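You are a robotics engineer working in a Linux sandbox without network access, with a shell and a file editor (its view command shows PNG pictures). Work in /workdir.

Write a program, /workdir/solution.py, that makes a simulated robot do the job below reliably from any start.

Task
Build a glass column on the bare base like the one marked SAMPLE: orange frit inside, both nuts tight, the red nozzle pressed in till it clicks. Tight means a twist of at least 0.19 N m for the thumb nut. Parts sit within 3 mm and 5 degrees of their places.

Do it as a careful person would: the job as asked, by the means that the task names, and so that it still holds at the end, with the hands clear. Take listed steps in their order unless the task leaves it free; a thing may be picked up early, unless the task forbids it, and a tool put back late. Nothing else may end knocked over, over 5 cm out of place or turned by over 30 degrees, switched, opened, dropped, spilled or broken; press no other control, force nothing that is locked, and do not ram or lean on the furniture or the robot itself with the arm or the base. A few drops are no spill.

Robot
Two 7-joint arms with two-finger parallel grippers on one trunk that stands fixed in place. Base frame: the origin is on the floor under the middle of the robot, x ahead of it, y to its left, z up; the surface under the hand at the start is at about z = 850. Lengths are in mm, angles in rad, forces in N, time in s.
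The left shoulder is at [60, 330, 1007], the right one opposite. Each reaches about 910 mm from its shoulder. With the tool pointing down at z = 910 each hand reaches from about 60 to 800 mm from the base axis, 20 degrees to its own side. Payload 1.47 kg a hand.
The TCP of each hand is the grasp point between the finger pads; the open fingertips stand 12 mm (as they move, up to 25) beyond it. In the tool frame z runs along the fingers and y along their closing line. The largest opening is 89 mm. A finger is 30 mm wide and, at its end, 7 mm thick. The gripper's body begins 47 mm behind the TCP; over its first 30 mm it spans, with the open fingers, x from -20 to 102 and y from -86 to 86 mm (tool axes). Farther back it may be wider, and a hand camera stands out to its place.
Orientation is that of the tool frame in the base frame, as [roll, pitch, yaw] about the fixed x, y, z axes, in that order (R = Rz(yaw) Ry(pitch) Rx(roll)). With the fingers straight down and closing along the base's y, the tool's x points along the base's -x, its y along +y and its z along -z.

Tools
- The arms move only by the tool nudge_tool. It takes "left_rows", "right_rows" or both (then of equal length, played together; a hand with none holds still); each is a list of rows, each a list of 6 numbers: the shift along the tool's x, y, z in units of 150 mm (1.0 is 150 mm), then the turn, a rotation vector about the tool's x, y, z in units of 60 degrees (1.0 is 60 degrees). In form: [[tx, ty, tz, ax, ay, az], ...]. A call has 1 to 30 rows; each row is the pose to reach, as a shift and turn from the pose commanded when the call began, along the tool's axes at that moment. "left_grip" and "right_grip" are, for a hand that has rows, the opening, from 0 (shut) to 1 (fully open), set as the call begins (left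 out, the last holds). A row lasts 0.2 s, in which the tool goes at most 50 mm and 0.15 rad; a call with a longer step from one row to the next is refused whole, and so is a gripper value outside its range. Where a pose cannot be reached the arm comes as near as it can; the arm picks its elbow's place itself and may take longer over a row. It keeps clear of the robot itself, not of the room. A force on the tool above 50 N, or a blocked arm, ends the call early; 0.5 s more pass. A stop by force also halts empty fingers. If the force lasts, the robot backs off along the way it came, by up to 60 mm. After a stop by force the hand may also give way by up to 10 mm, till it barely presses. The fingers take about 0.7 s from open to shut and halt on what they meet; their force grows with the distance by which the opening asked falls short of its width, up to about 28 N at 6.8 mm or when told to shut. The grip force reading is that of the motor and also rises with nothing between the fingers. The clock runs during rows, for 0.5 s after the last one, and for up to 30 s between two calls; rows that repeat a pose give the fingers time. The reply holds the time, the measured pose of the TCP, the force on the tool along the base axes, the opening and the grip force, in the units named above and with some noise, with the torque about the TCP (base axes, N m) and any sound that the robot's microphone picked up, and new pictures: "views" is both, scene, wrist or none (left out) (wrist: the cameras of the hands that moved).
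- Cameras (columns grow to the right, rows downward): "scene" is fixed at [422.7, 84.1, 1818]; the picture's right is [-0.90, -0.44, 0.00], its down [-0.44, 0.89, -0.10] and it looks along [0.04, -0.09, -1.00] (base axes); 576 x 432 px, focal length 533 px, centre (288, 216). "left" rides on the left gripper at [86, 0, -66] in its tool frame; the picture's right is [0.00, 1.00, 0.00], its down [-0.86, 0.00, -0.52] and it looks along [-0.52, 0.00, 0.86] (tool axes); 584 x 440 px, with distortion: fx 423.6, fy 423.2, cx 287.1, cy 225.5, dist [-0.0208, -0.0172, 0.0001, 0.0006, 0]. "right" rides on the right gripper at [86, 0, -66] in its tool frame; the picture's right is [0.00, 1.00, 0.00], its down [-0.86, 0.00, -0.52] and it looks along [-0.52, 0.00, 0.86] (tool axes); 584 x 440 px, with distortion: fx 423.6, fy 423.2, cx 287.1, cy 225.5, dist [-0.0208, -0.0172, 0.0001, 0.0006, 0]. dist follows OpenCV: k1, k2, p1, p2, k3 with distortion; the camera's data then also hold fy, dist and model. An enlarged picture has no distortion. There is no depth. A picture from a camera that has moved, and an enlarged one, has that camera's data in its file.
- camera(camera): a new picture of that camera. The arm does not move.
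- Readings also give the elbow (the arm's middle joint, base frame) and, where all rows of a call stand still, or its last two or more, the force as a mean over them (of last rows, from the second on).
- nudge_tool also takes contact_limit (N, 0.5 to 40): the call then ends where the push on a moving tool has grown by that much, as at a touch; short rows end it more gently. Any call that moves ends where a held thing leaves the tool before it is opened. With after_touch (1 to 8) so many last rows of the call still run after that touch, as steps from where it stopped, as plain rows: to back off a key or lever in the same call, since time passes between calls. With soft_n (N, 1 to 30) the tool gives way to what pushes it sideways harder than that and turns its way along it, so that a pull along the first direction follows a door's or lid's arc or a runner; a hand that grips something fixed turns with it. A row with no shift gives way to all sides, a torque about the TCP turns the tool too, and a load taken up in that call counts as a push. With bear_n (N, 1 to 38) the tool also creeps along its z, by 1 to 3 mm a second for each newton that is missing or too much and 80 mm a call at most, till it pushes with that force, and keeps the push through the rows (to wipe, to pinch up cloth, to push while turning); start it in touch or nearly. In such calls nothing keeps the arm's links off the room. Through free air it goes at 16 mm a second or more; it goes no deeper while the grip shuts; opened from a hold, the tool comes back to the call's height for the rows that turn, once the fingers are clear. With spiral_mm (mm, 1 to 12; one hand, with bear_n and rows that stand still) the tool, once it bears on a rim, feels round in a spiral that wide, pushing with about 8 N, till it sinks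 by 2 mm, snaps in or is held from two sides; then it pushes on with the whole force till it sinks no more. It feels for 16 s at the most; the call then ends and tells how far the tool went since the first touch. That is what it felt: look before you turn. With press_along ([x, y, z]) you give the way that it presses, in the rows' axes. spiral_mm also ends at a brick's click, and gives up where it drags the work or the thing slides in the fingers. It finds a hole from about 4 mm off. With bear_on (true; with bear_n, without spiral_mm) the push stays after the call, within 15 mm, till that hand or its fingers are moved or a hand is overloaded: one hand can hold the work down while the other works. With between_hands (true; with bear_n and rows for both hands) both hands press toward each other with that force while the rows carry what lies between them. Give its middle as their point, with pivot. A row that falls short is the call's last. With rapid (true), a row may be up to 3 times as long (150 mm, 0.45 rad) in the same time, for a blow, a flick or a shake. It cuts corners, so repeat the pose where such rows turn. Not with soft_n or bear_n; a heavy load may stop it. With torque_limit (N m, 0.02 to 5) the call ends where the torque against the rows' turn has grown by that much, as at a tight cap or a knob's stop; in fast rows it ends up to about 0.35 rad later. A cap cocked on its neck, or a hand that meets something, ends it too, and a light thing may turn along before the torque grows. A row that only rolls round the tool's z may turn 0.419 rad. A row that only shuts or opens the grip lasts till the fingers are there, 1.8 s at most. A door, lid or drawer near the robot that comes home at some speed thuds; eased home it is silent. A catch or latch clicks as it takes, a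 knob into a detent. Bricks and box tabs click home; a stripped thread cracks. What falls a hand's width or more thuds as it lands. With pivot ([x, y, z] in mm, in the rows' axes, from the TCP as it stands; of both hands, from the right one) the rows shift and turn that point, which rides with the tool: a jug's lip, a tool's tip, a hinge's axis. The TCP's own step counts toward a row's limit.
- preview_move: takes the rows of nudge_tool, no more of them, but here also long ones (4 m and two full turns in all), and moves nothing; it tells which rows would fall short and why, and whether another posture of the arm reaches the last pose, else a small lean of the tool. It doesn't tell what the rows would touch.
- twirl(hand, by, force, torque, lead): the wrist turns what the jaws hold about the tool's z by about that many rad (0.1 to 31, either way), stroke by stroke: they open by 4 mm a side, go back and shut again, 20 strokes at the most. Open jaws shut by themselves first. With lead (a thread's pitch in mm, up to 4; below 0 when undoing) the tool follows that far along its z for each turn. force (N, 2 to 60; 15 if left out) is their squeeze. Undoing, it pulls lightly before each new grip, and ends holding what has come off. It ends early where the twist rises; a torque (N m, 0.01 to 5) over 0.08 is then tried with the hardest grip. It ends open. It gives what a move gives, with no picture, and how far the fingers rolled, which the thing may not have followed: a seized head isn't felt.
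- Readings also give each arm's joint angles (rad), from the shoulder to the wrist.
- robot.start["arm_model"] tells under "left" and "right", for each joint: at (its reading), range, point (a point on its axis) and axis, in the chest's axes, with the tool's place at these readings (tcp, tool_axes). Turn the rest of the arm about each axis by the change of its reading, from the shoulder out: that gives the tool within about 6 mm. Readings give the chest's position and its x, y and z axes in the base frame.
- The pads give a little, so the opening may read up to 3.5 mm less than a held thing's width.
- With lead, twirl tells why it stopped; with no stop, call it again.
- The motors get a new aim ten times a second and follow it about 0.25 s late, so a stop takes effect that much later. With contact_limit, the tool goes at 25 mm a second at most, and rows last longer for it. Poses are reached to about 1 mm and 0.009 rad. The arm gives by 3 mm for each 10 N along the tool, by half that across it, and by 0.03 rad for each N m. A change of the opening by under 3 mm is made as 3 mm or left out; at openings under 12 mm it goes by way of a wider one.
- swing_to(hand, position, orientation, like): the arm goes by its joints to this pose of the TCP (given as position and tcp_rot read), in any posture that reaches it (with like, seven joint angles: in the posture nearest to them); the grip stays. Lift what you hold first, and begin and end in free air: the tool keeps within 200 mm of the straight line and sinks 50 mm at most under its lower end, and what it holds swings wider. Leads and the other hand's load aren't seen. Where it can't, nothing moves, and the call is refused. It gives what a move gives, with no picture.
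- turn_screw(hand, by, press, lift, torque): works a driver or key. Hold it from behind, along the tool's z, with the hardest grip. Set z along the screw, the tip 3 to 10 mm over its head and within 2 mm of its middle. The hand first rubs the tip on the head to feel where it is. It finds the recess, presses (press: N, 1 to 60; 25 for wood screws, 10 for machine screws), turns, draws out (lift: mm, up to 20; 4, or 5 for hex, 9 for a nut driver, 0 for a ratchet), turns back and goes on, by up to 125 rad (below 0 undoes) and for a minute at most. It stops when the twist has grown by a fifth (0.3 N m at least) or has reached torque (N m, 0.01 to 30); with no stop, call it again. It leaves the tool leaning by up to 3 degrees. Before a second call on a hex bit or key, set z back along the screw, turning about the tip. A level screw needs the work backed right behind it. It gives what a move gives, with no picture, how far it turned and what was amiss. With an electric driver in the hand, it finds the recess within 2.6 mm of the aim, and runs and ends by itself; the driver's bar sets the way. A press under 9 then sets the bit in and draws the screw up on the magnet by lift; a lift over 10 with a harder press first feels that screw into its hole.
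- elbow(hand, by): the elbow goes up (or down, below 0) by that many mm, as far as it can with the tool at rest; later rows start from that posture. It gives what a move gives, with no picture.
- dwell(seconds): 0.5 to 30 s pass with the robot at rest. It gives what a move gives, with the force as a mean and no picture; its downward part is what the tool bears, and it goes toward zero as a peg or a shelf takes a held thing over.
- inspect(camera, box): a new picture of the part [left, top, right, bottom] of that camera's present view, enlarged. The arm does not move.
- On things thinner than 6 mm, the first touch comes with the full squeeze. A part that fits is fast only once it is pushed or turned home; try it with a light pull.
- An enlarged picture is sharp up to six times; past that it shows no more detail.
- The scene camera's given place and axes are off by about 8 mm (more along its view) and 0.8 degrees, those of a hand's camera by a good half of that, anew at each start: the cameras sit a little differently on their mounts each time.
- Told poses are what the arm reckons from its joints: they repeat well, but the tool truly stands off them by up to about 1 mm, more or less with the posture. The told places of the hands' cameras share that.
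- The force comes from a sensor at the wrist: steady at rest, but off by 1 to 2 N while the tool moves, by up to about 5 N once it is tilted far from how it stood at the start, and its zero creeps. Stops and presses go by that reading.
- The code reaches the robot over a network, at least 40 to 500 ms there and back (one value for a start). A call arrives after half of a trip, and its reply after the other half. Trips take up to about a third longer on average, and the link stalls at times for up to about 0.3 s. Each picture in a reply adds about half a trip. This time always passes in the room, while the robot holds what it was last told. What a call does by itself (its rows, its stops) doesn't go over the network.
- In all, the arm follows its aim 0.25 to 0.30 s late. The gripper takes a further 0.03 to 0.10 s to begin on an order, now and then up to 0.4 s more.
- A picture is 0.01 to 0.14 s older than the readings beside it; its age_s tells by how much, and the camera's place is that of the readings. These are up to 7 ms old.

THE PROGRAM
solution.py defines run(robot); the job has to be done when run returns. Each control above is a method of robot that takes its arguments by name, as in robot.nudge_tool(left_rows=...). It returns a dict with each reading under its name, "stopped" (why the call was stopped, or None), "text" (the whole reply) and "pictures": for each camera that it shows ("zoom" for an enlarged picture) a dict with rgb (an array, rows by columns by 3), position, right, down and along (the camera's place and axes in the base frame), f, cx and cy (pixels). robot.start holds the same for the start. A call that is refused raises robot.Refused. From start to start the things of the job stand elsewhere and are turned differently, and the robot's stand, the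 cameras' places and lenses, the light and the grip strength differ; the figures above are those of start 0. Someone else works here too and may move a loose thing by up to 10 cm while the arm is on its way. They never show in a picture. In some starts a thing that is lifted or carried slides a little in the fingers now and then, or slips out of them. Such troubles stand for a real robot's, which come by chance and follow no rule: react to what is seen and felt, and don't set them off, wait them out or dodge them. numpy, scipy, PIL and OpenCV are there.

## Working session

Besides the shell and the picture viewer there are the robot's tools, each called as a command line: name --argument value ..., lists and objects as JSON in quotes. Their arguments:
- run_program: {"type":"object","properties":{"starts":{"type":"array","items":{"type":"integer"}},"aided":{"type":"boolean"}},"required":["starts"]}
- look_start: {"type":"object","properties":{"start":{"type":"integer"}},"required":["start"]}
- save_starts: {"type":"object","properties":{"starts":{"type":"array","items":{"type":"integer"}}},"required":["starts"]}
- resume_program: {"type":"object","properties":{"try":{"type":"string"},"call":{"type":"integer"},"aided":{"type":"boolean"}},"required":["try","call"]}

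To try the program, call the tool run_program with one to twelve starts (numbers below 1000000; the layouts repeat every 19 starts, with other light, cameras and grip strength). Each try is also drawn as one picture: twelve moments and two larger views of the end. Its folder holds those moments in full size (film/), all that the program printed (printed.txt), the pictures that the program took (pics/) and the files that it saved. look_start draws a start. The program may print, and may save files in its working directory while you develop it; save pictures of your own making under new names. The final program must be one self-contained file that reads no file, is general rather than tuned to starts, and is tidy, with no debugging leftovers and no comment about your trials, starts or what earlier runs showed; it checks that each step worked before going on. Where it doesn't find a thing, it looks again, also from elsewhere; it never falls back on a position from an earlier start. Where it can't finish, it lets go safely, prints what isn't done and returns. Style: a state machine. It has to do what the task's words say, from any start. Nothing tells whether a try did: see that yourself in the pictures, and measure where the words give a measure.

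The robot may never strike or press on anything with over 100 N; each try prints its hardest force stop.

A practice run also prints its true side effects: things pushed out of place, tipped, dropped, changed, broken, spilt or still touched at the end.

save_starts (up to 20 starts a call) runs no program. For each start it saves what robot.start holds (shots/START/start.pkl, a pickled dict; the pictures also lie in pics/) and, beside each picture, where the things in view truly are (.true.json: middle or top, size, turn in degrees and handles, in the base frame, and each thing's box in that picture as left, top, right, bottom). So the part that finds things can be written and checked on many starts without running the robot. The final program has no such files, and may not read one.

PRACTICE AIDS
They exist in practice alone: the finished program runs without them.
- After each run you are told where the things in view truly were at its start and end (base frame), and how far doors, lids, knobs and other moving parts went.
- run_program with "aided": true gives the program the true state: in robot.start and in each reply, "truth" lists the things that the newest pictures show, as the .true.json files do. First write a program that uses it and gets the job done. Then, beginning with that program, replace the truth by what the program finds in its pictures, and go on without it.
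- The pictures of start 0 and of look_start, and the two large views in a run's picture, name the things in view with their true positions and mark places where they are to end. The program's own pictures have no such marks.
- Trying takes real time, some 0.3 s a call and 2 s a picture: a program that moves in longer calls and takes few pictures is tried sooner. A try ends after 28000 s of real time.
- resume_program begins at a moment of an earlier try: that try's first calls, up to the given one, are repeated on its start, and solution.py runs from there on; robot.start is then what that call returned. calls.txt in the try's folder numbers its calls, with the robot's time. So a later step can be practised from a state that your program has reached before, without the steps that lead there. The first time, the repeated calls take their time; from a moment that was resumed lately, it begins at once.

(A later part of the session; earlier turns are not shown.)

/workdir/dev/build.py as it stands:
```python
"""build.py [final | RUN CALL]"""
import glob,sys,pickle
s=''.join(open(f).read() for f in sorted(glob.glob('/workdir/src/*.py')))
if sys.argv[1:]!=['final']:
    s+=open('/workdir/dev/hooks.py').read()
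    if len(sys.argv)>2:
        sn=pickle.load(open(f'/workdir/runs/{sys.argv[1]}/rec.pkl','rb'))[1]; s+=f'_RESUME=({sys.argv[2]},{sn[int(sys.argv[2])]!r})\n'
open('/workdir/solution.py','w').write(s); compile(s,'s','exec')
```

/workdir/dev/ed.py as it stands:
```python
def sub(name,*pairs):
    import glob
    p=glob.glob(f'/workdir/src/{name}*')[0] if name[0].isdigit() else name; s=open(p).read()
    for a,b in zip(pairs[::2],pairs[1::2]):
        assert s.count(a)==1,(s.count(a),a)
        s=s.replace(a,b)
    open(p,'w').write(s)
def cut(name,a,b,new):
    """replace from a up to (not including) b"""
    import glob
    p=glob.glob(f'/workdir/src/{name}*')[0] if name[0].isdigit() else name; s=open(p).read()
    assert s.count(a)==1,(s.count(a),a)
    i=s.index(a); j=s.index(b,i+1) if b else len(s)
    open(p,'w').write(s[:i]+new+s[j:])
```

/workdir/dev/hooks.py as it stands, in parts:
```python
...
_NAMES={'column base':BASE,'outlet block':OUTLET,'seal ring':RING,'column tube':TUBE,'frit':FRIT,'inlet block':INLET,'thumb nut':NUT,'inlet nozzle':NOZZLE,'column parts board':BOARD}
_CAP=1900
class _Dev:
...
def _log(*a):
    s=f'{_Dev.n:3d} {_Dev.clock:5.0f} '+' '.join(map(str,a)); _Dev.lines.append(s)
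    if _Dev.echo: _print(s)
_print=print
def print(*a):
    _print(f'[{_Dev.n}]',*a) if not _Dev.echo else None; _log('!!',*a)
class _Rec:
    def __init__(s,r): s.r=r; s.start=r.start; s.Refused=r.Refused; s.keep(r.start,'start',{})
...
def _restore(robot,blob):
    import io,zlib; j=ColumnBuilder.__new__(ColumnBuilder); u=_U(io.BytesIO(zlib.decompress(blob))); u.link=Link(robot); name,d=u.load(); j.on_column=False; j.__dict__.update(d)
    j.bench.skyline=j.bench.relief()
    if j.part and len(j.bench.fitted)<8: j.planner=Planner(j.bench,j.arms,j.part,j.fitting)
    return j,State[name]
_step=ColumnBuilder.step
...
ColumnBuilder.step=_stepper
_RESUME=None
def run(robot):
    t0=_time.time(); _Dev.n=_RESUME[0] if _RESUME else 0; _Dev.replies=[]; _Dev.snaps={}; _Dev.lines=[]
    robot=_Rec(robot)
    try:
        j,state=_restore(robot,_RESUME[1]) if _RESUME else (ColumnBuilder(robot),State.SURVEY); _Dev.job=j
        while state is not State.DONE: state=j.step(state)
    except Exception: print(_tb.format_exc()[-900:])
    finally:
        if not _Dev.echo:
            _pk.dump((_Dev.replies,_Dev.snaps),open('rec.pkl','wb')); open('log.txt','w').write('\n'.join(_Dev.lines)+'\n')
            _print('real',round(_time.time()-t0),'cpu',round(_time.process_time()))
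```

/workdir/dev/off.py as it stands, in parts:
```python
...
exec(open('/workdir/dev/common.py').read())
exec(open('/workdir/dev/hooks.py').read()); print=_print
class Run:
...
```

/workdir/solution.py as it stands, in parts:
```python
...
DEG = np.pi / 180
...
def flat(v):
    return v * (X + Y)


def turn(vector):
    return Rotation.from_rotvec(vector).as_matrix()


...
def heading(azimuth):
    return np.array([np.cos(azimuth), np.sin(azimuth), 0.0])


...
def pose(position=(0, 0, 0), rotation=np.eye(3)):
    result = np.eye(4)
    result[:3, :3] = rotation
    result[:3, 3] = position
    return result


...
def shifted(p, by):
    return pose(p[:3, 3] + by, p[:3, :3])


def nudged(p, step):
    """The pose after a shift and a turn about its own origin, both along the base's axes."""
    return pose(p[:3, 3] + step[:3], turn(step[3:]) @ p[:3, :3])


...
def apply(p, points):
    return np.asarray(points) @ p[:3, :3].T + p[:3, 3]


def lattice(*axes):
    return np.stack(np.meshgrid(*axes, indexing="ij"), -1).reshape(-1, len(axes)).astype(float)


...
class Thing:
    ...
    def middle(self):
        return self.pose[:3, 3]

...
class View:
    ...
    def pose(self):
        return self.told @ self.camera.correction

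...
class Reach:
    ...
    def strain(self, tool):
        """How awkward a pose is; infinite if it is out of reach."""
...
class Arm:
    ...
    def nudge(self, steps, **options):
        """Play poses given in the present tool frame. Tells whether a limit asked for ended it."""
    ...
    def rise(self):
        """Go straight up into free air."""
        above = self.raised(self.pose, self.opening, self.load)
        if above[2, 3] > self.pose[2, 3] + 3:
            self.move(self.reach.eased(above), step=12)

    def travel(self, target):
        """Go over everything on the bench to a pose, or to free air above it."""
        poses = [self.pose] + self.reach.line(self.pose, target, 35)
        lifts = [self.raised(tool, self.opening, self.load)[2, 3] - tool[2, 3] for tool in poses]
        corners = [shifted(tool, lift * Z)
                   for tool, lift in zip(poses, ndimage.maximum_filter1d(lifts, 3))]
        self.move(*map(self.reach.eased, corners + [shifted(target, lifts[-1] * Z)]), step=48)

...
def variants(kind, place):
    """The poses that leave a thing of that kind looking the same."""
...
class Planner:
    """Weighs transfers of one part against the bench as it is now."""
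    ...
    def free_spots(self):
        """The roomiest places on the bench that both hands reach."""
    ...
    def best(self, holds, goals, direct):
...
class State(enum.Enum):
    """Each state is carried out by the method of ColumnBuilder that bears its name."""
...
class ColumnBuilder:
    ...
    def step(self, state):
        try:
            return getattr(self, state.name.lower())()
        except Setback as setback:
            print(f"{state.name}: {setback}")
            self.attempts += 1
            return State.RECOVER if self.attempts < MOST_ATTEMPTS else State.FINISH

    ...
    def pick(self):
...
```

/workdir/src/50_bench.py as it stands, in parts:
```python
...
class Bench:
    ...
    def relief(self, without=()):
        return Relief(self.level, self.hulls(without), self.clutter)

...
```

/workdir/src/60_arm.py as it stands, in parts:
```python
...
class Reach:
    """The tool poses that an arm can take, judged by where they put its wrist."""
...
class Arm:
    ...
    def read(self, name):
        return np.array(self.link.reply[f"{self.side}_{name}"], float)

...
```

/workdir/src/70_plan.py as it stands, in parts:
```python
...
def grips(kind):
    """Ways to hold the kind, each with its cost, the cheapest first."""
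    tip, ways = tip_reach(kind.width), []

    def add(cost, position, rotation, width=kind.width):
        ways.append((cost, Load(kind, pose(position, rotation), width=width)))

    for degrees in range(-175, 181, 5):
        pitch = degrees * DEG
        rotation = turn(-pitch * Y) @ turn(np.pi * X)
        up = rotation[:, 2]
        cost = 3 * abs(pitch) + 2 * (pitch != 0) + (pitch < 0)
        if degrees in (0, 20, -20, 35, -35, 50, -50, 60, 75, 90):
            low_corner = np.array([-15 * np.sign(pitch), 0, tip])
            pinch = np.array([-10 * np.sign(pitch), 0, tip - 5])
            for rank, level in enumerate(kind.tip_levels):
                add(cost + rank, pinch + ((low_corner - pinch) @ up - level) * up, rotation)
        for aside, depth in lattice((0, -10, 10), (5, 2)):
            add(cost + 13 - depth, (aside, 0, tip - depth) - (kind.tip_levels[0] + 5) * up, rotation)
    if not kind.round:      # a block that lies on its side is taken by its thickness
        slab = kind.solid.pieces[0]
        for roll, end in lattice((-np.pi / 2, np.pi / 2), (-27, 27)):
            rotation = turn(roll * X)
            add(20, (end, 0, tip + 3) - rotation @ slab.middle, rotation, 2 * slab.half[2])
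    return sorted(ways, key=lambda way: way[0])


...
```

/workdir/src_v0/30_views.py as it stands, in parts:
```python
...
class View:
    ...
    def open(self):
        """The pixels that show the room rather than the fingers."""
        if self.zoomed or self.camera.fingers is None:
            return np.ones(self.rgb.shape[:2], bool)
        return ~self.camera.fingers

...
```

```bash
cd /workdir; python3 - <<'E'
exec(open('dev/ed.py').read())
sub('/workdir/dev/hooks.py','    j.bench.skyline=j.bench.relief()\n','    j.bench.skyline=j.bench.relief()\n    for a in j.arms: a.reach=Reach(a.reach.shoulder)\n')
E
(python3 dev/plan1.py 024_start1 > /tmp/a 2>&1 &  python3 dev/plan1.py 024_start4 > /tmp/b 2>&1; wait); cat /tmp/a /tmp/b | tail -50
```

```text
== 024_start1 [ 626.3 -186.6  857.3]
outlet   0 r col p0 (0,5) lean 0/0 0s
outlet  90 r tilt50 p180 (27,-3) lean 0/40 1s
outlet 122 r tilt50 p180 (27,-3) lean 32/40 0s
outlet 158 r tilt90 p115 (10,5) lean 43/25 > l col p60 (-12,4) lean 30/60 2s
seal r   0 r col p50 (-12,4) lean 50/50 0s
seal r  90 r col p75 (-11,5) lean 15/75 1s
glass    0 r col p0 (0,5) lean 0/0 0s
glass   90 r col p75 (-11,5) lean 15/75 0s
frit     0 r col p0 (0,5) lean 0/0 0s
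frit    90 r col p90 (-10,5) lean 0/90 0s
inlet    0 r col p35 (-11,3) lean 35/35 0s
inlet   39 NONE 1s
inlet   90 NONE 1s
inlet  180 r tilt90 p-140 (-10,5) lean 40/50 > r col p50 (-12,4) lean 40/50 1s
thumb    0 r col p0 (0,5) lean 0/0 0s
thumb   43 r col p35 (-11,3) lean 8/35 0s
thumb   90 r col p90 (-10,5) lean 0/90 0s
thumb  180 r tilt90 p-110 (-10,2) lean 70/20 > r col p75 (-11,5) lean 15/75 3s
nozzle   0 r col p0 (0,5) lean 0/0 0s
nozzle  90 r col p90 (-17,5) lean 0/90 1s
== 024_start4 [410.9  55.5 858.6]
outlet   0 r col p0 (0,5) lean 0/0 0s
outlet  90 r tilt50 p180 (27,-3) lean 0/40 1s
outlet 122 r tilt50 p180 (27,-3) lean 32/40 0s
outlet 158 r tilt90 p155 (10,5) lean 3/65 > r col p60 (-12,4) lean 30/60 2s
seal r   0 r col p50 (-12,4) lean 50/50 2s
seal r  90 r col p85 (-10,5) lean 16/85 1s
glass    0 r col p0 (0,5) lean 0/0 0s
glass   90 r col p75 (-11,5) lean 15/75 0s
frit     0 l col p0 (0,5) lean 0/0 0s
frit    90 l col p90 (-10,5) lean 0/90 0s
inlet    0 l col p0 (0,1) lean 0/0 0s
inlet   39 l col p20 (-12,-0) lean 43/20 0s
inlet   90 l tilt50 p180 (-27,-3) lean 0/40 0s
inlet  180 l tilt90 p145 (10,5) lean 35/55 > r col p60 (-12,4) lean 30/60 2s
thumb    0 l col p20 (-10,4) lean 20/20 0s
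thumb   43 l col p35 (-11,3) lean 12/35 0s
thumb   90 l col p75 (-11,5) lean 15/75 0s
thumb  180 r tilt90 p-110 (-10,2) lean 70/20 > l col p90 (-10,5) lean 15/90 2s
nozzle   0 l col p-20 (12,-0) lean 20/20 1s
nozzle  90 l col p90 (-17,5) lean 0/90 1s
```

```bash
cd /workdir; python3 - <<'E'
exec(open('dev/ed.py').read())
sub('70','''        for roll, end in lattice((-np.pi / 2, np.pi / 2), (-27, 27)):
            rotation = turn(roll * X)
            add(20, (end, 0, tip + 3) - rotation @ slab.middle, rotation, 2 * slab.half[2])
''','''        for roll, pitch, end in lattice((-90, 90), (0, -25, 25, -45, 45), (-29, 29)):
            rotation = turn(pitch * DEG * Y) @ turn(roll * DEG * X)
            pinched = slab.middle + (end, -3 * np.sign(roll), 0)
            add(20 + abs(pitch) / 10, tip * Z - rotation @ pinched, rotation, 2 * slab.half[2])
''')
sub('/workdir/dev/hooks.py','_RESUME=None\n','''_RESUME=None
_MODES={}
def _scatter(j):
    rng=np.random.default_rng(int(j.bench.base.middle[0]))
    for part in list(j.bench.loose):
        try:
            j.part=part; P=j.planner=Planner(j.bench,j.arms,part,j.fitting); S=variants(part.kind,part.pose); j.transfer=P.best(S,S,False)
            if not j.transfer: continue
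            j.pick(); a=j.arm; spot=P.free_spots[0]+rng.uniform(-25,25,3)*(X+Y)
            T=pose(spot+a.pose[:3,3]-apply(a.pose,a.load.middle),a.pose[:3,:3])
            for _ in range(99):
                G=nudged(T,np.r_[0,0,150,rng.uniform(20,60)*DEG*heading(rng.uniform(0,7))])
                if a.reach.strain(shifted(G,60*Z))<9: break
            a.travel(G); way=heading(rng.uniform(0,7))@a.pose[:3,:3]; part.pose=a.pose@a.load.pose; a.load=None
            a.nudge([pose(k*20*way) for k in (1,2,3)],**{a.side+'_grip':1.0}); _log(' dropped',part.kind.name,part.middle); part.pose=pose(flat(part.middle)+860*Z); part.score=1
        except Setback as e: print('scatter',e); j.arm.load=None; j.arm.rise()
''','''        while state is not State.DONE: state=j.step(state)''','''        if _MODES.get(tuple(robot.start['left_position']))=='scatter': j.step(state); _scatter(j); state=State.SEARCH
        while state is not State.DONE: state=j.step(state)''','_CAP=1900','_CAP=1700')
open('dev/build.py','w').write('''"""build.py [final | RUN CALL | mode=n,n ... cap=N]"""
import glob,sys,pickle
s=''.join(open(f).read() for f in sorted(glob.glob('/workdir/src/*.py')))
A=[a for a in sys.argv[1:] if '=' not in a]
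if A!=['final']:
    s+=open('/workdir/dev/hooks.py').read()
    if A:
        sn=pickle.load(open(f'/workdir/runs/{A[0]}/rec.pkl','rb'))[1]; s+=f'_RESUME=({A[1]},{sn[int(A[1])]!r})\\n'
    for k,v in (a.split('=') for a in sys.argv[1:] if '=' in a):
        if k=='cap': s+=f'_CAP={v}\\n'
        else:
            for n in v.split(','): s+=f"_MODES[{tuple(pickle.load(open(f'/workdir/shots/{n}/start.pkl','rb'))['left_position'])}]={k!r}\\n"
open('/workdir/solution.py','w').write(s); compile(s,'s','exec')
''')
sub('/workdir/dev/hooks.py',"_print(f'[{_Dev.n}]',*a) if not _Dev.echo else None; _log('!!',*a)","_log('!!',*a)\n    if not _Dev.echo and not str(a[0]).split(':')[0].isupper(): _print(f'[{_Dev.n}]',str(a[0])[-200:] if 'CAP' not in str(a[0]) else 'CAP')")
E
python3 dev/build.py scatter=3,9,14,17; tail -4 solution.py
```

```text
_MODES[(377.3, 103.7, 1135.0)]='scatter'
_MODES[(383.8, 80.1, 1104.3)]='scatter'
_MODES[(382.8, 82.8, 1177.0)]='scatter'
_MODES[(355.3, 164.7, 1143.5)]='scatter'
```

run_program --starts '[1,4,6,7,12,13,3,9,14,17]' --aided true

```text
start 1: the program ran to its end; ended at 604 s after 253 calls; force stops 0; side effects: none; picture: runs/025_start1/film.png
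truly, at the start (base frame, mm): column base middle [624.0, -186.0, 927.0], turned -90.0 degrees; outlet block middle [476.0, -353.0, 866.0], turned -134.0 degrees; seal ring middle [704.0, -87.0, 854.0], turned -81.0 degrees; column tube middle [492.0, -227.0, 892.0], turned -32.0 degrees; frit middle [495.0, -99.0, 858.0], turned -178.0 degrees; inlet block middle [716.0, 19.0, 862.0], turned -92.0 degrees; thumb nut middle [585.0, -40.0, 858.0], turned -14.0 degrees; thumb nut middle [434.0, -64.0, 858.0], turned -133.0 degrees; inlet nozzle middle [528.0, -112.0, 865.0], turned 175.0 degrees; column parts board middle [600.0, 115.0, 858.0], turned -90.0 degrees; lab cleaner bottle trigger middle [793.0, -345.0, 1030.0], turned to -0.0 degrees (shut 0.0, open 20.0); sponge middle [800.0, -240.0, 866.0]; lab cleaner bottle middle [820.0, -360.0, 962.0], turned -30.0 degrees
truly, at the end (base frame, mm): column base middle [624.0, -186.0, 927.0], turned -90.0 degrees; outlet block middle [624.0, -186.0, 880.0], turned -90.0 degrees; seal ring middle [625.0, -185.0, 884.0], turned -68.0 degrees; column tube middle [625.0, -185.0, 930.0], turned -1.0 degrees; frit middle [625.0, -184.0, 904.0], turned -143.0 degrees; inlet block middle [716.0, 19.0, 862.0], turned -92.0 degrees; thumb nut middle [585.0, -40.0, 858.0], turned -14.0 degrees; thumb nut middle [434.0, -64.0, 858.0], turned -133.0 degrees; inlet nozzle middle [528.0, -112.0, 865.0], turned 175.0 degrees
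truly, parts that move: lab cleaner bottle trigger turns from 0 (shut) to 20 (open) degrees: -0 at the start, -0 to -0 on the way, -0 at the end; dial turns from 0 (shut) to 355 (open) degrees: 0 at the start, 0 to 0 on the way, 0 at the end; balance switch turns from 0 (shut) to 24 (open) degrees: -0 at the start, -0 to -0 on the way, -0 at the end; heater dial turns from 0 (shut) to 140 (open) degrees: 0 at the start, 0 to 0 on the way, 0 at the end
[253] Not done: inlet block not fitted, thumb nut not fitted, thumb nut not fitted, nozzle not fitted, nuts not tight.
real 1086 cpu 90

start 4: the program ran to its end; ended at 1351 s after 575 calls; force stops 0; side effects: none; picture: runs/025_start4/film.png
truly, at the start (base frame, mm): column base middle [411.0, 57.0, 927.0], turned -92.0 degrees; outlet block middle [626.0, -132.0, 866.0], turned -30.0 degrees; seal ring middle [415.0, -48.0, 854.0], turned -75.0 degrees; column tube middle [527.0, -180.0, 892.0], turned -38.0 degrees; frit middle [568.0, 61.0, 858.0], turned -54.0 degrees; inlet block middle [470.0, 270.0, 862.0], turned -164.0 degrees; thumb nut middle [603.0, -44.0, 858.0], turned 36.0 degrees; thumb nut middle [635.0, 26.0, 858.0], turned 28.0 degrees; inlet nozzle middle [434.0, 210.0, 865.0], turned -139.0 degrees; column parts board middle [550.0, 165.0, 858.0], turned -90.0 degrees; tube cap middle [750.0, 350.0, 964.0], turned 175.0 degrees; tube cap middle [750.0, 392.0, 964.0], turned 175.0 degrees; sample tube middle [750.0, 350.0, 910.0], turned 175.0 degrees
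truly, at the end (base frame, mm): column base middle [410.0, 59.0, 927.0], turned -90.0 degrees; outlet block middle [410.0, 59.0, 880.0], turned -90.0 degrees; seal ring middle [410.0, 59.0, 884.0], turned -160.0 degrees; column tube middle [410.0, 59.0, 930.0], turned 13.0 degrees; frit middle [410.0, 58.0, 904.0], turned -91.0 degrees; inlet block middle [410.0, 59.0, 977.0], turned 90.0 degrees; thumb nut middle [410.0, 25.0, 997.0], turned -123.0 degrees; thumb nut middle [410.0, 93.0, 997.0], turned 166.0 degrees; inlet nozzle middle [410.0, 59.0, 996.0], turned 118.0 degrees
truly, parts that move: dial turns from 0 (shut) to 355 (open) degrees: 0 at the start, 0 to 0 on the way, 0 at the end; heater switch turns from 0 (shut) to 24 (open) degrees: -0 at the start, -0 to -0 on the way, -0 at the end; balance switch turns from 0 (shut) to 24 (open) degrees: -0 at the start, -0 to -0 on the way, -0 at the end; heater dial turns from 0 (shut) to 140 (open) degrees: 0 at the start, 0 to 0 on the way, 0 at the end; lab cleaner bottle trigger turns from 0 (shut) to 20 (open) degrees: -0 at the start, -0 to -0 on the way, -0 at the end; base cupboard door turns from 0 (shut) to 105 (open) degrees: 0 at the start, 0 to 0 on the way, 0 at the end; tip drawer slides from 0 (shut) to 380 (open) mm: 0 at the start, 0 to 0 on the way, 0 at the end
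[575] The column is built.
real 2091 cpu 104

start 6: the program ran to its end; ended at 475 s after 179 calls; force stops 0; side effects: none; picture: runs/025_start6/film.png
truly, at the start (base frame, mm): column base middle [496.0, -94.0, 927.0], turned 17.0 degrees; outlet block middle [682.0, -248.0, 866.0], turned 108.0 degrees; seal ring middle [719.0, -54.0, 854.0], turned 111.0 degrees; column tube middle [609.0, -167.0, 892.0], turned -161.0 degrees; frit middle [486.0, 109.0, 858.0], turned -12.0 degrees; inlet block middle [635.0, -22.0, 862.0], turned 87.0 degrees; thumb nut middle [694.0, 1.0, 858.0], turned -132.0 degrees; thumb nut middle [708.0, 217.0, 858.0], turned 103.0 degrees; inlet nozzle middle [481.0, 162.0, 865.0], turned 84.0 degrees; column parts board middle [600.0, 115.0, 858.0], turned -90.0 degrees
truly, at the end (base frame, mm): column base middle [496.0, -94.0, 927.0], turned 17.0 degrees; outlet block middle [496.0, -94.0, 880.0], turned -163.0 degrees; seal ring middle [719.0, -54.0, 854.0], turned 111.0 degrees; column tube middle [609.0, -167.0, 892.0], turned -161.0 degrees; frit middle [486.0, 109.0, 858.0], turned -12.0 degrees; inlet block middle [635.0, -22.0, 862.0], turned 87.0 degrees; thumb nut middle [694.0, 1.0, 858.0], turned -132.0 degrees; thumb nut middle [708.0, 217.0, 858.0], turned 103.0 degrees; inlet nozzle middle [481.0, 162.0, 865.0], turned 84.0 degrees
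truly, parts that move: dial turns from 0 (shut) to 355 (open) degrees: 0 at the start, 0 to 0 on the way, 0 at the end; lab cleaner bottle trigger turns from 0 (shut) to 20 (open) degrees: -0 at the start, -0 to -0 on the way, -0 at the end; heater switch turns from 0 (shut) to 24 (open) degrees: -0 at the start, -0 to -0 on the way, -0 at the end; vortex speed dial turns from 0 (shut) to 120 (open) degrees: 0 at the start, 0 to 0 on the way, 0 at the end
[179] Not done: seal ring not fitted, glass tube not fitted, frit not fitted, inlet block not fitted, thumb nut not fitted, thumb nut not fitted, nozzle not fitted, nuts not tight.
real 872 cpu 79

start 7: the program ran to its end; ended at 1342 s after 483 calls; force stops 0; side effects: none; picture: runs/025_start7/film.png
truly, at the start (base frame, mm): column base middle [625.0, -105.0, 927.0], turned -82.0 degrees; outlet block middle [447.0, -355.0, 866.0], turned 76.0 degrees; seal ring middle [431.0, 7.0, 854.0], turned 15.0 degrees; column tube middle [477.0, -94.0, 892.0], turned -49.0 degrees; frit middle [715.0, -112.0, 858.0], turned -162.0 degrees; inlet block middle [481.0, -182.0, 862.0], turned -115.0 degrees; thumb nut middle [702.0, 186.0, 858.0], turned -129.0 degrees; thumb nut middle [543.0, -270.0, 858.0], turned 89.0 degrees; inlet nozzle middle [495.0, 9.0, 865.0], turned -30.0 degrees; column parts board middle [600.0, 115.0, 858.0], turned -90.0 degrees
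truly, at the end (base frame, mm): column base middle [625.0, -105.0, 927.0], turned -82.0 degrees; outlet block middle [625.0, -105.0, 880.0], turned 98.0 degrees; seal ring middle [544.0, 68.0, 870.0], turned -84.0 degrees; column tube middle [477.0, -94.0, 892.0], turned -49.0 degrees; frit middle [715.0, -112.0, 858.0], turned -162.0 degrees; inlet block middle [481.0, -182.0, 862.0], turned -115.0 degrees; thumb nut middle [702.0, 186.0, 858.0], turned -129.0 degrees; thumb nut middle [543.0, -270.0, 858.0], turned 89.0 degrees; inlet nozzle middle [495.0, 9.0, 865.0], turned -30.0 degrees
truly, parts that move: dial turns from 0 (shut) to 355 (open) degrees: 0 at the start, 0 to 0 on the way, 0 at the end; lab cleaner bottle trigger turns from 0 (shut) to 20 (open) degrees: -0 at the start, -0 to -0 on the way, -0 at the end; base cupboard door turns from 0 (shut) to 105 (open) degrees: 0 at the start, 0 to 0 on the way, 0 at the end; heater dial turns from 0 (shut) to 140 (open) degrees: 0 at the start, 0 to 0 on the way, 0 at the end; heater switch turns from 0 (shut) to 24 (open) degrees: -0 at the start, -0 to -0 on the way, -0 at the end
[483] Not done: seal ring not fitted, glass tube not fitted, frit not fitted, inlet block not fitted, thumb nut not fitted, thumb nut not fitted, nozzle not fitted, nuts not tight.
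real 2043 cpu 233

start 12: the program ran to its end; ended at 606 s after 237 calls; force stops 0; side effects: none; picture: runs/025_start12/film.png
truly, at the start (base frame, mm): column base middle [437.0, -176.0, 927.0], turned -72.0 degrees; outlet block middle [432.0, -310.0, 866.0], turned 21.0 degrees; seal ring middle [495.0, -30.0, 854.0], turned 93.0 degrees; column tube middle [351.0, -205.0, 892.0], turned -85.0 degrees; frit middle [594.0, -19.0, 858.0], turned 29.0 degrees; inlet block middle [379.0, 146.0, 862.0], turned -127.0 degrees; thumb nut middle [349.0, -18.0, 858.0], turned -179.0 degrees; thumb nut middle [385.0, 63.0, 858.0], turned -19.0 degrees; inlet nozzle middle [641.0, 79.0, 857.0], turned -103.0 degrees; column parts board middle [532.0, 120.0, 858.0], turned -103.0 degrees; lab cleaner bottle trigger middle [693.0, -345.0, 1030.0], turned to -0.0 degrees (shut 0.0, open 20.0); sponge middle [700.0, -240.0, 866.0]; dial middle [730.0, -130.0, 898.0], turned to 0.0 degrees (shut 0.0, open 355.0); beaker middle [710.0, -20.0, 898.0], turned -90.0 degrees
truly, at the end (base frame, mm): column base middle [437.0, -176.0, 927.0], turned -72.0 degrees; outlet block middle [436.0, -175.0, 880.0], turned 108.0 degrees; seal ring middle [508.0, -45.0, 854.0], turned 96.0 degrees; column tube middle [351.0, -205.0, 892.0], turned -85.0 degrees; frit middle [594.0, -19.0, 858.0], turned 29.0 degrees; inlet block middle [379.0, 146.0, 862.0], turned -127.0 degrees; thumb nut middle [349.0, -18.0, 858.0], turned -179.0 degrees; thumb nut middle [385.0, 63.0, 858.0], turned -19.0 degrees; inlet nozzle middle [641.0, 79.0, 857.0], turned -103.0 degrees
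truly, parts that move: lab cleaner bottle trigger turns from 0 (shut) to 20 (open) degrees: -0 at the start, -0 to -0 on the way, -0 at the end; dial turns from 0 (shut) to 355 (open) degrees: 0 at the start, 0 to 0 on the way, 0 at the end; tare key slides from 0 (shut) to 3 (open) mm: -0 at the start, -0 to -0 on the way, -0 at the end
[237] Not done: seal ring not fitted, glass tube not fitted, frit not fitted, inlet block not fitted, thumb nut not fitted, thumb nut not fitted, nozzle not fitted, nuts not tight.
real 1211 cpu 120

start 13: the program ran to its end; ended at 573 s after 232 calls; force stops 0; side effects: none; picture: runs/025_start13/film.png
truly, at the start (base frame, mm): column base middle [604.0, -224.0, 927.0], turned -60.0 degrees; outlet block middle [499.0, -72.0, 866.0], turned -53.0 degrees; seal ring middle [475.0, 79.0, 854.0], turned 35.0 degrees; column tube middle [586.0, -8.0, 892.0], turned -30.0 degrees; frit middle [620.0, 211.0, 857.0], turned -16.0 degrees; inlet block middle [645.0, -79.0, 862.0], turned 86.0 degrees; thumb nut middle [502.0, 132.0, 858.0], turned -5.0 degrees; thumb nut middle [438.0, -181.0, 858.0], turned 136.0 degrees; inlet nozzle middle [712.0, -51.0, 865.0], turned 87.0 degrees; column parts board middle [600.0, 115.0, 858.0], turned -90.0 degrees
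truly, at the end (base frame, mm): column base middle [604.0, -224.0, 927.0], turned -60.0 degrees; outlet block middle [604.0, -224.0, 880.0], turned -60.0 degrees; seal ring middle [604.0, -224.0, 884.0], turned 6.0 degrees; column tube middle [604.0, -224.0, 930.0], turned -75.0 degrees; frit middle [620.0, 211.0, 857.0], turned -16.0 degrees; inlet block middle [645.0, -79.0, 862.0], turned 86.0 degrees; thumb nut middle [502.0, 132.0, 858.0], turned -5.0 degrees; thumb nut middle [438.0, -181.0, 858.0], turned 136.0 degrees; inlet nozzle middle [712.0, -51.0, 865.0], turned 87.0 degrees
truly, parts that move: dial turns from 0 (shut) to 355 (open) degrees: 0 at the start, 0 to 0 on the way, 0 at the end; lab cleaner bottle trigger turns from 0 (shut) to 20 (open) degrees: -0 at the start, -0 to -0 on the way, -0 at the end; vortex speed dial turns from 0 (shut) to 120 (open) degrees: 0 at the start, 0 to 0 on the way, 0 at the end; balance switch turns from 0 (shut) to 24 (open) degrees: -0 at the start, -0 to -0 on the way, -0 at the end; tare key slides from 0 (shut) to 3 (open) mm: -0 at the start, -0 to -0 on the way, -0 at the end
[232] Not done: frit not fitted, inlet block not fitted, thumb nut not fitted, thumb nut not fitted, nozzle not fitted, nuts not tight.
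real 1062 cpu 95

start 3: the program ran to its end; ended at 1454 s after 544 calls; force stops 0; side effects: gc nut0 on the floor; gc glass broken; gc nut1 is still touched; picture: runs/025_start3/film.png
truly, at the start (base frame, mm): column base middle [495.0, -111.0, 927.0], turned -144.0 degrees; outlet block middle [391.0, -271.0, 866.0], turned -103.0 degrees; seal ring middle [544.0, -10.0, 854.0], turned 58.0 degrees; column tube middle [377.0, 217.0, 892.0], turned 143.0 degrees; frit middle [387.0, -73.0, 858.0], turned -52.0 degrees; inlet block middle [314.0, -43.0, 862.0], turned 29.0 degrees; thumb nut middle [552.0, 218.0, 858.0], turned -156.0 degrees; thumb nut middle [346.0, 73.0, 858.0], turned 45.0 degrees; inlet nozzle middle [503.0, -220.0, 865.0], turned 53.0 degrees; column parts board middle [487.0, 84.0, 858.0], turned -83.0 degrees; tube cap middle [650.0, 300.0, 964.0], turned 175.0 degrees; beaker middle [660.0, -20.0, 898.0], turned -90.0 degrees; beaker middle [680.0, 80.0, 886.0], turned -90.0 degrees; tube cap middle [650.0, 342.0, 964.0], turned 175.0 degrees; sample tube middle [650.0, 300.0, 910.0], turned 175.0 degrees; tube rack middle [650.0, 300.0, 877.0], turned -90.0 degrees
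truly, at the end (base frame, mm): column base middle [495.0, -111.0, 927.0], turned -144.0 degrees; outlet block middle [495.0, -111.0, 892.0], turned 36.0 degrees; seal ring middle [278.0, 174.0, 854.0], turned 57.0 degrees; frit middle [381.0, -146.0, 858.0], turned -68.0 degrees; inlet block middle [369.0, 14.0, 862.0], turned 93.0 degrees; thumb nut middle [55.0, 256.0, 752.0], turned -63.0 degrees; inlet nozzle middle [479.0, -136.0, 871.0], turned -145.0 degrees
truly, parts that move: dial turns from 0 (shut) to 355 (open) degrees: 0 at the start, 0 to 0 on the way, 0 at the end; lab cleaner bottle trigger turns from 0 (shut) to 20 (open) degrees: -0 at the start, -0 to -0 on the way, -0 at the end; balance switch turns from 0 (shut) to 24 (open) degrees: -0 at the start, -0 to -0 on the way, -0 at the end
[544] Not done: outlet block not fitted, seal ring not fitted, glass tube not fitted, frit not fitted, inlet block not fitted, thumb nut not fitted, thumb nut not fitted, nozzle not fitted, nuts not tight.
real 2164 cpu 263

start 9: the program ran to its end; ended at 1703 s after 582 calls; force stops 0; side effects: gc outlet on the floor; gc inlet on the floor; gc seal is still touched; gc inlet was dropped, not set down; gc outlet was dropped, not set down; picture: runs/025_start9/film.png
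truly, at the start (base frame, mm): column base middle [457.0, -212.0, 927.0], turned -76.0 degrees; outlet block middle [404.0, -343.0, 866.0], turned -124.0 degrees; seal ring middle [605.0, 219.0, 854.0], turned -99.0 degrees; column tube middle [567.0, -139.0, 892.0], turned -138.0 degrees; frit middle [595.0, 16.0, 858.0], turned 52.0 degrees; inlet block middle [381.0, 140.0, 862.0], turned 98.0 degrees; thumb nut middle [323.0, -194.0, 858.0], turned -139.0 degrees; thumb nut middle [461.0, -47.0, 858.0], turned 85.0 degrees; inlet nozzle middle [536.0, 2.0, 865.0], turned 172.0 degrees; column parts board middle [500.0, 115.0, 858.0], turned -90.0 degrees; beaker middle [710.0, -20.0, 898.0], turned -90.0 degrees; tube cap middle [700.0, 300.0, 964.0], turned 175.0 degrees; beaker middle [730.0, 80.0, 886.0], turned -90.0 degrees; tube cap middle [700.0, 342.0, 964.0], turned 175.0 degrees; sample tube middle [700.0, 300.0, 910.0], turned 175.0 degrees; tube rack middle [700.0, 300.0, 877.0], turned -90.0 degrees
truly, at the end (base frame, mm): column base middle [457.0, -212.0, 927.0], turned -76.0 degrees; seal ring middle [7.0, 65.0, 744.0], turned -3.0 degrees; column tube middle [587.0, -31.0, 862.0], turned 144.0 degrees; frit middle [68.0, 181.0, 53.0], turned 22.0 degrees; thumb nut middle [385.0, 98.0, 858.0], turned -48.0 degrees; thumb nut middle [372.0, 53.0, 860.0], turned 154.0 degrees; inlet nozzle middle [458.0, -3.0, 857.0], turned 50.0 degrees
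truly, parts that move: dial turns from 0 (shut) to 355 (open) degrees: 0 at the start, 0 to 0 on the way, 0 at the end; lab cleaner bottle trigger turns from 0 (shut) to 20 (open) degrees: -0 at the start, -0 to -0 on the way, -0 at the end; heater switch turns from 0 (shut) to 24 (open) degrees: -0 at the start, -0 to -0 on the way, -0 at the end; pipette plunger slides from 0 (shut) to 14 (open) mm: -0 at the start, -0 to -0 on the way, -0 at the end; balance switch turns from 0 (shut) to 24 (open) degrees: -0 at the start, -0 to -0 on the way, -0 at the end
[583] CAP
real 2580 cpu 284

start 14: the program ran to its end; ended at 1701 s after 636 calls; force stops 0; side effects: gc seal on the floor; gc glass broken; picture: runs/025_start14/film.png
truly, at the start (base frame, mm): column base middle [516.0, -198.0, 927.0], turned -21.0 degrees; outlet block middle [640.0, -309.0, 866.0], turned -59.0 degrees; seal ring middle [605.0, 46.0, 870.0], turned 164.0 degrees; column tube middle [456.0, 130.0, 892.0], turned 1.0 degrees; frit middle [598.0, -30.0, 874.0], turned -166.0 degrees; inlet block middle [680.0, -129.0, 862.0], turned 75.0 degrees; thumb nut middle [718.0, 78.0, 858.0], turned 21.0 degrees; thumb nut middle [442.0, 7.0, 858.0], turned 110.0 degrees; inlet nozzle middle [664.0, -217.0, 865.0], turned 71.0 degrees; column parts board middle [630.0, 46.0, 858.0], turned -77.0 degrees
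truly, at the end (base frame, mm): column base middle [516.0, -198.0, 927.0], turned -21.0 degrees; outlet block middle [516.0, -198.0, 880.0], turned -21.0 degrees; frit middle [662.0, -39.0, 857.0], turned -27.0 degrees; inlet block middle [495.0, 258.0, 862.0], turned 29.0 degrees; thumb nut middle [465.0, -17.0, 862.0], turned -114.0 degrees; thumb nut middle [149.0, 120.0, 54.0], turned 109.0 degrees; inlet nozzle middle [759.0, -379.0, 857.0], turned 165.0 degrees; lab cleaner bottle trigger middle [793.0, -395.0, 1030.0], turned to -0.0 degrees (shut 0.0, open 20.0); lab cleaner bottle middle [820.0, -410.0, 962.0], turned -30.0 degrees; sponge middle [800.0, -290.0, 866.0]; dial middle [830.0, -180.0, 898.0], turned to 0.0 degrees (shut 0.0, open 355.0); kitchen timer middle [830.0, -180.0, 867.0], turned -90.0 degrees; beaker middle [810.0, -70.0, 898.0], turned -90.0 degrees; column parts board middle [630.0, 46.0, 858.0], turned -77.0 degrees
truly, parts that move: dial turns from 0 (shut) to 355 (open) degrees: 0 at the start, 0 to 0 on the way, 0 at the end; balance switch turns from 0 (shut) to 24 (open) degrees: -0 at the start, -0 to -0 on the way, -0 at the end; lab cleaner bottle trigger turns from 0 (shut) to 20 (open) degrees: -0 at the start, -0 to -0 on the way, -0 at the end; heater dial turns from 0 (shut) to 140 (open) degrees: 0 at the start, 0 to 0 on the way, 0 at the end; tare key slides from 0 (shut) to 3 (open) mm: -0 at the start, -0 to -0 on the way, -0 at the end; pipette plunger slides from 0 (shut) to 14 (open) mm: -0 at the start, -0 to -0 on the way, -0 at the end; tip drawer slides from 0 (shut) to 380 (open) mm: 0 at the start, 0 to 0 on the way, 0 at the end
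[63] scatter
[637] CAP
real 2493 cpu 280

start 17: the program ran to its end; ended at 1495 s after 575 calls; force stops 0; side effects: gc seal on the floor; gc inlet was dropped, not set down; gc outlet was dropped, not set down; picture: runs/025_start17/film.png
truly, at the start (base frame, mm): column base middle [567.0, -111.0, 927.0], turned 109.0 degrees; outlet block middle [552.0, -250.0, 866.0], turned 173.0 degrees; seal ring middle [698.0, -34.0, 854.0], turned 17.0 degrees; column tube middle [532.0, 204.0, 892.0], turned -122.0 degrees; frit middle [466.0, 199.0, 858.0], turned 142.0 degrees; inlet block middle [717.0, 64.0, 865.0], turned 164.0 degrees; thumb nut middle [618.0, 205.0, 874.0], turned -35.0 degrees; thumb nut middle [637.0, 16.0, 858.0], turned -95.0 degrees; inlet nozzle middle [552.0, 35.0, 865.0], turned -138.0 degrees; column parts board middle [658.0, 152.0, 858.0], turned -84.0 degrees
truly, at the end (base frame, mm): column base middle [567.0, -111.0, 927.0], turned 109.0 degrees; outlet block middle [488.0, 89.0, 866.0], turned -175.0 degrees; column tube middle [473.0, -217.0, 862.0], turned 176.0 degrees; frit middle [448.0, -136.0, 858.0], turned -159.0 degrees; inlet block middle [193.0, -38.0, 59.0], turned 17.0 degrees; thumb nut middle [538.0, -65.0, 872.0], turned 162.0 degrees; thumb nut middle [484.0, 57.0, 862.0], turned -146.0 degrees; inlet nozzle middle [482.0, 1.0, 857.0], turned -113.0 degrees
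truly, parts that move: dial turns from 0 (shut) to 355 (open) degrees: 0 at the start, 0 to 0 on the way, 0 at the end; lab cleaner bottle trigger turns from 0 (shut) to 20 (open) degrees: -0 at the start, -0 to -0 on the way, -0 at the end; balance switch turns from 0 (shut) to 24 (open) degrees: -0 at the start, -0 to -0 on the way, -0 at the end; vortex speed dial turns from 0 (shut) to 120 (open) degrees: 0 at the start, 0 to 0 on the way, 0 at the end; tip drawer slides from 0 (shut) to 380 (open) mm: 0 at the start, 0 to 0 on the way, 0 at the end
[575] Not done: outlet block not fitted, seal ring not fitted, glass tube not fitted, frit not fitted, inlet block not fitted, thumb nut not fitted, thumb nut not fitted, nozzle not fitted, nuts not tight.
real 2195 cpu 312
```

```bash
cd /workdir; cat > dev/su.py <<'E'
"""su.py RUNGLOB [p] : setbacks (and plans)"""
import sys,glob,re
for f in sorted(sum((glob.glob(f'/workdir/runs/{g}/log.txt') for g in sys.argv[1].split(',')),[]),key=lambda f:int(re.findall(r'start(\d+)',f)[0])):
    out=[];last=None
    for l in open(f):
        w=l.split()
        if len(w)>3 and (w[2]=='!!' or (len(sys.argv)>2 and w[2]=='plan')):
            t=' '.join(w[3:]).replace('the ','').replace('; commanded pose is now measured one','').replace('force on tool changed by as much as was asked','TOUCH')
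            t=re.sub(r'hand was stopped in row \d+ \(\w+ hand\)','',t)[:75]
            if t==last: out[-1]+='+'
            else: out.append(f'{w[0]} {t}')
            last=t
    print(f.split('/')[-2][4:],w[1] if len(w)>1 else '','s:',' | '.join(out[:14]))
E
python3 dev/su.py 025_start1,025_start4,025_start6,025_start7,025_start12,025_start13
```

```text
start1 604 s: 175 PICK: right : TOUCH; commanded pose now lies on row's line, as far along as+++++++++++ | 253 Not done: inlet block not fitted, thumb nut not fitted, thumb nut not fitte
start4 1351 s: 454 INSERT: left : held thing left tool | 455 RECOVER: nozzle is not in fingers | 489 SEARCH: base is nowhere to be seen | 575 The column is built.
start6 474 s: 80 PICK: left hand fell short of a pose | 81 RECOVER: left hand fell short of a pose | 90 PICK: fingers met something beside seal ring+++++++++ | 179 Not done: seal ring not fitted, glass tube not fitted, frit not fitted, inl
start7 1342 s: 44 PICK: outlet block is not where it was | 141 CHECK: seal ring does not sit in its place | 145 PICK: seal ring is not where it was+ | 239 INSERT: base is not where it was | 246 SEARCH: left : held thing left tool | 247 RECOVER: seal ring is not in fingers | 297 INSERT: base is not where it was++++ | 480 SEARCH: left : held thing left tool | 483 Not done: seal ring not fitted, glass tube not fitted, frit not fitted, inl
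start12 606 s: 43 PICK: outlet block is not where it was | 132 PICK: left : arm was blocked (forearm on something outside)+ | 156 INSERT: left : TOUCH; commanded pose now lies on row's line, as far along a+++++++++ | 237 Not done: seal ring not fitted, glass tube not fitted, frit not fitted, inl
start13 573 s: 144 PICK: left : arm was blocked (forearm on something outside)++ | 164 PICK: left hand fell short of a pose | 165 RECOVER: left hand fell short of a pose | 174 PICK: fingers met something beside frit++++ | 223 PICK: left hand fell short of a pose | 231 PICK: fingers met something beside frit | 232 Not done: frit not fitted, inlet block not fitted, thumb nut not fitted, th
```

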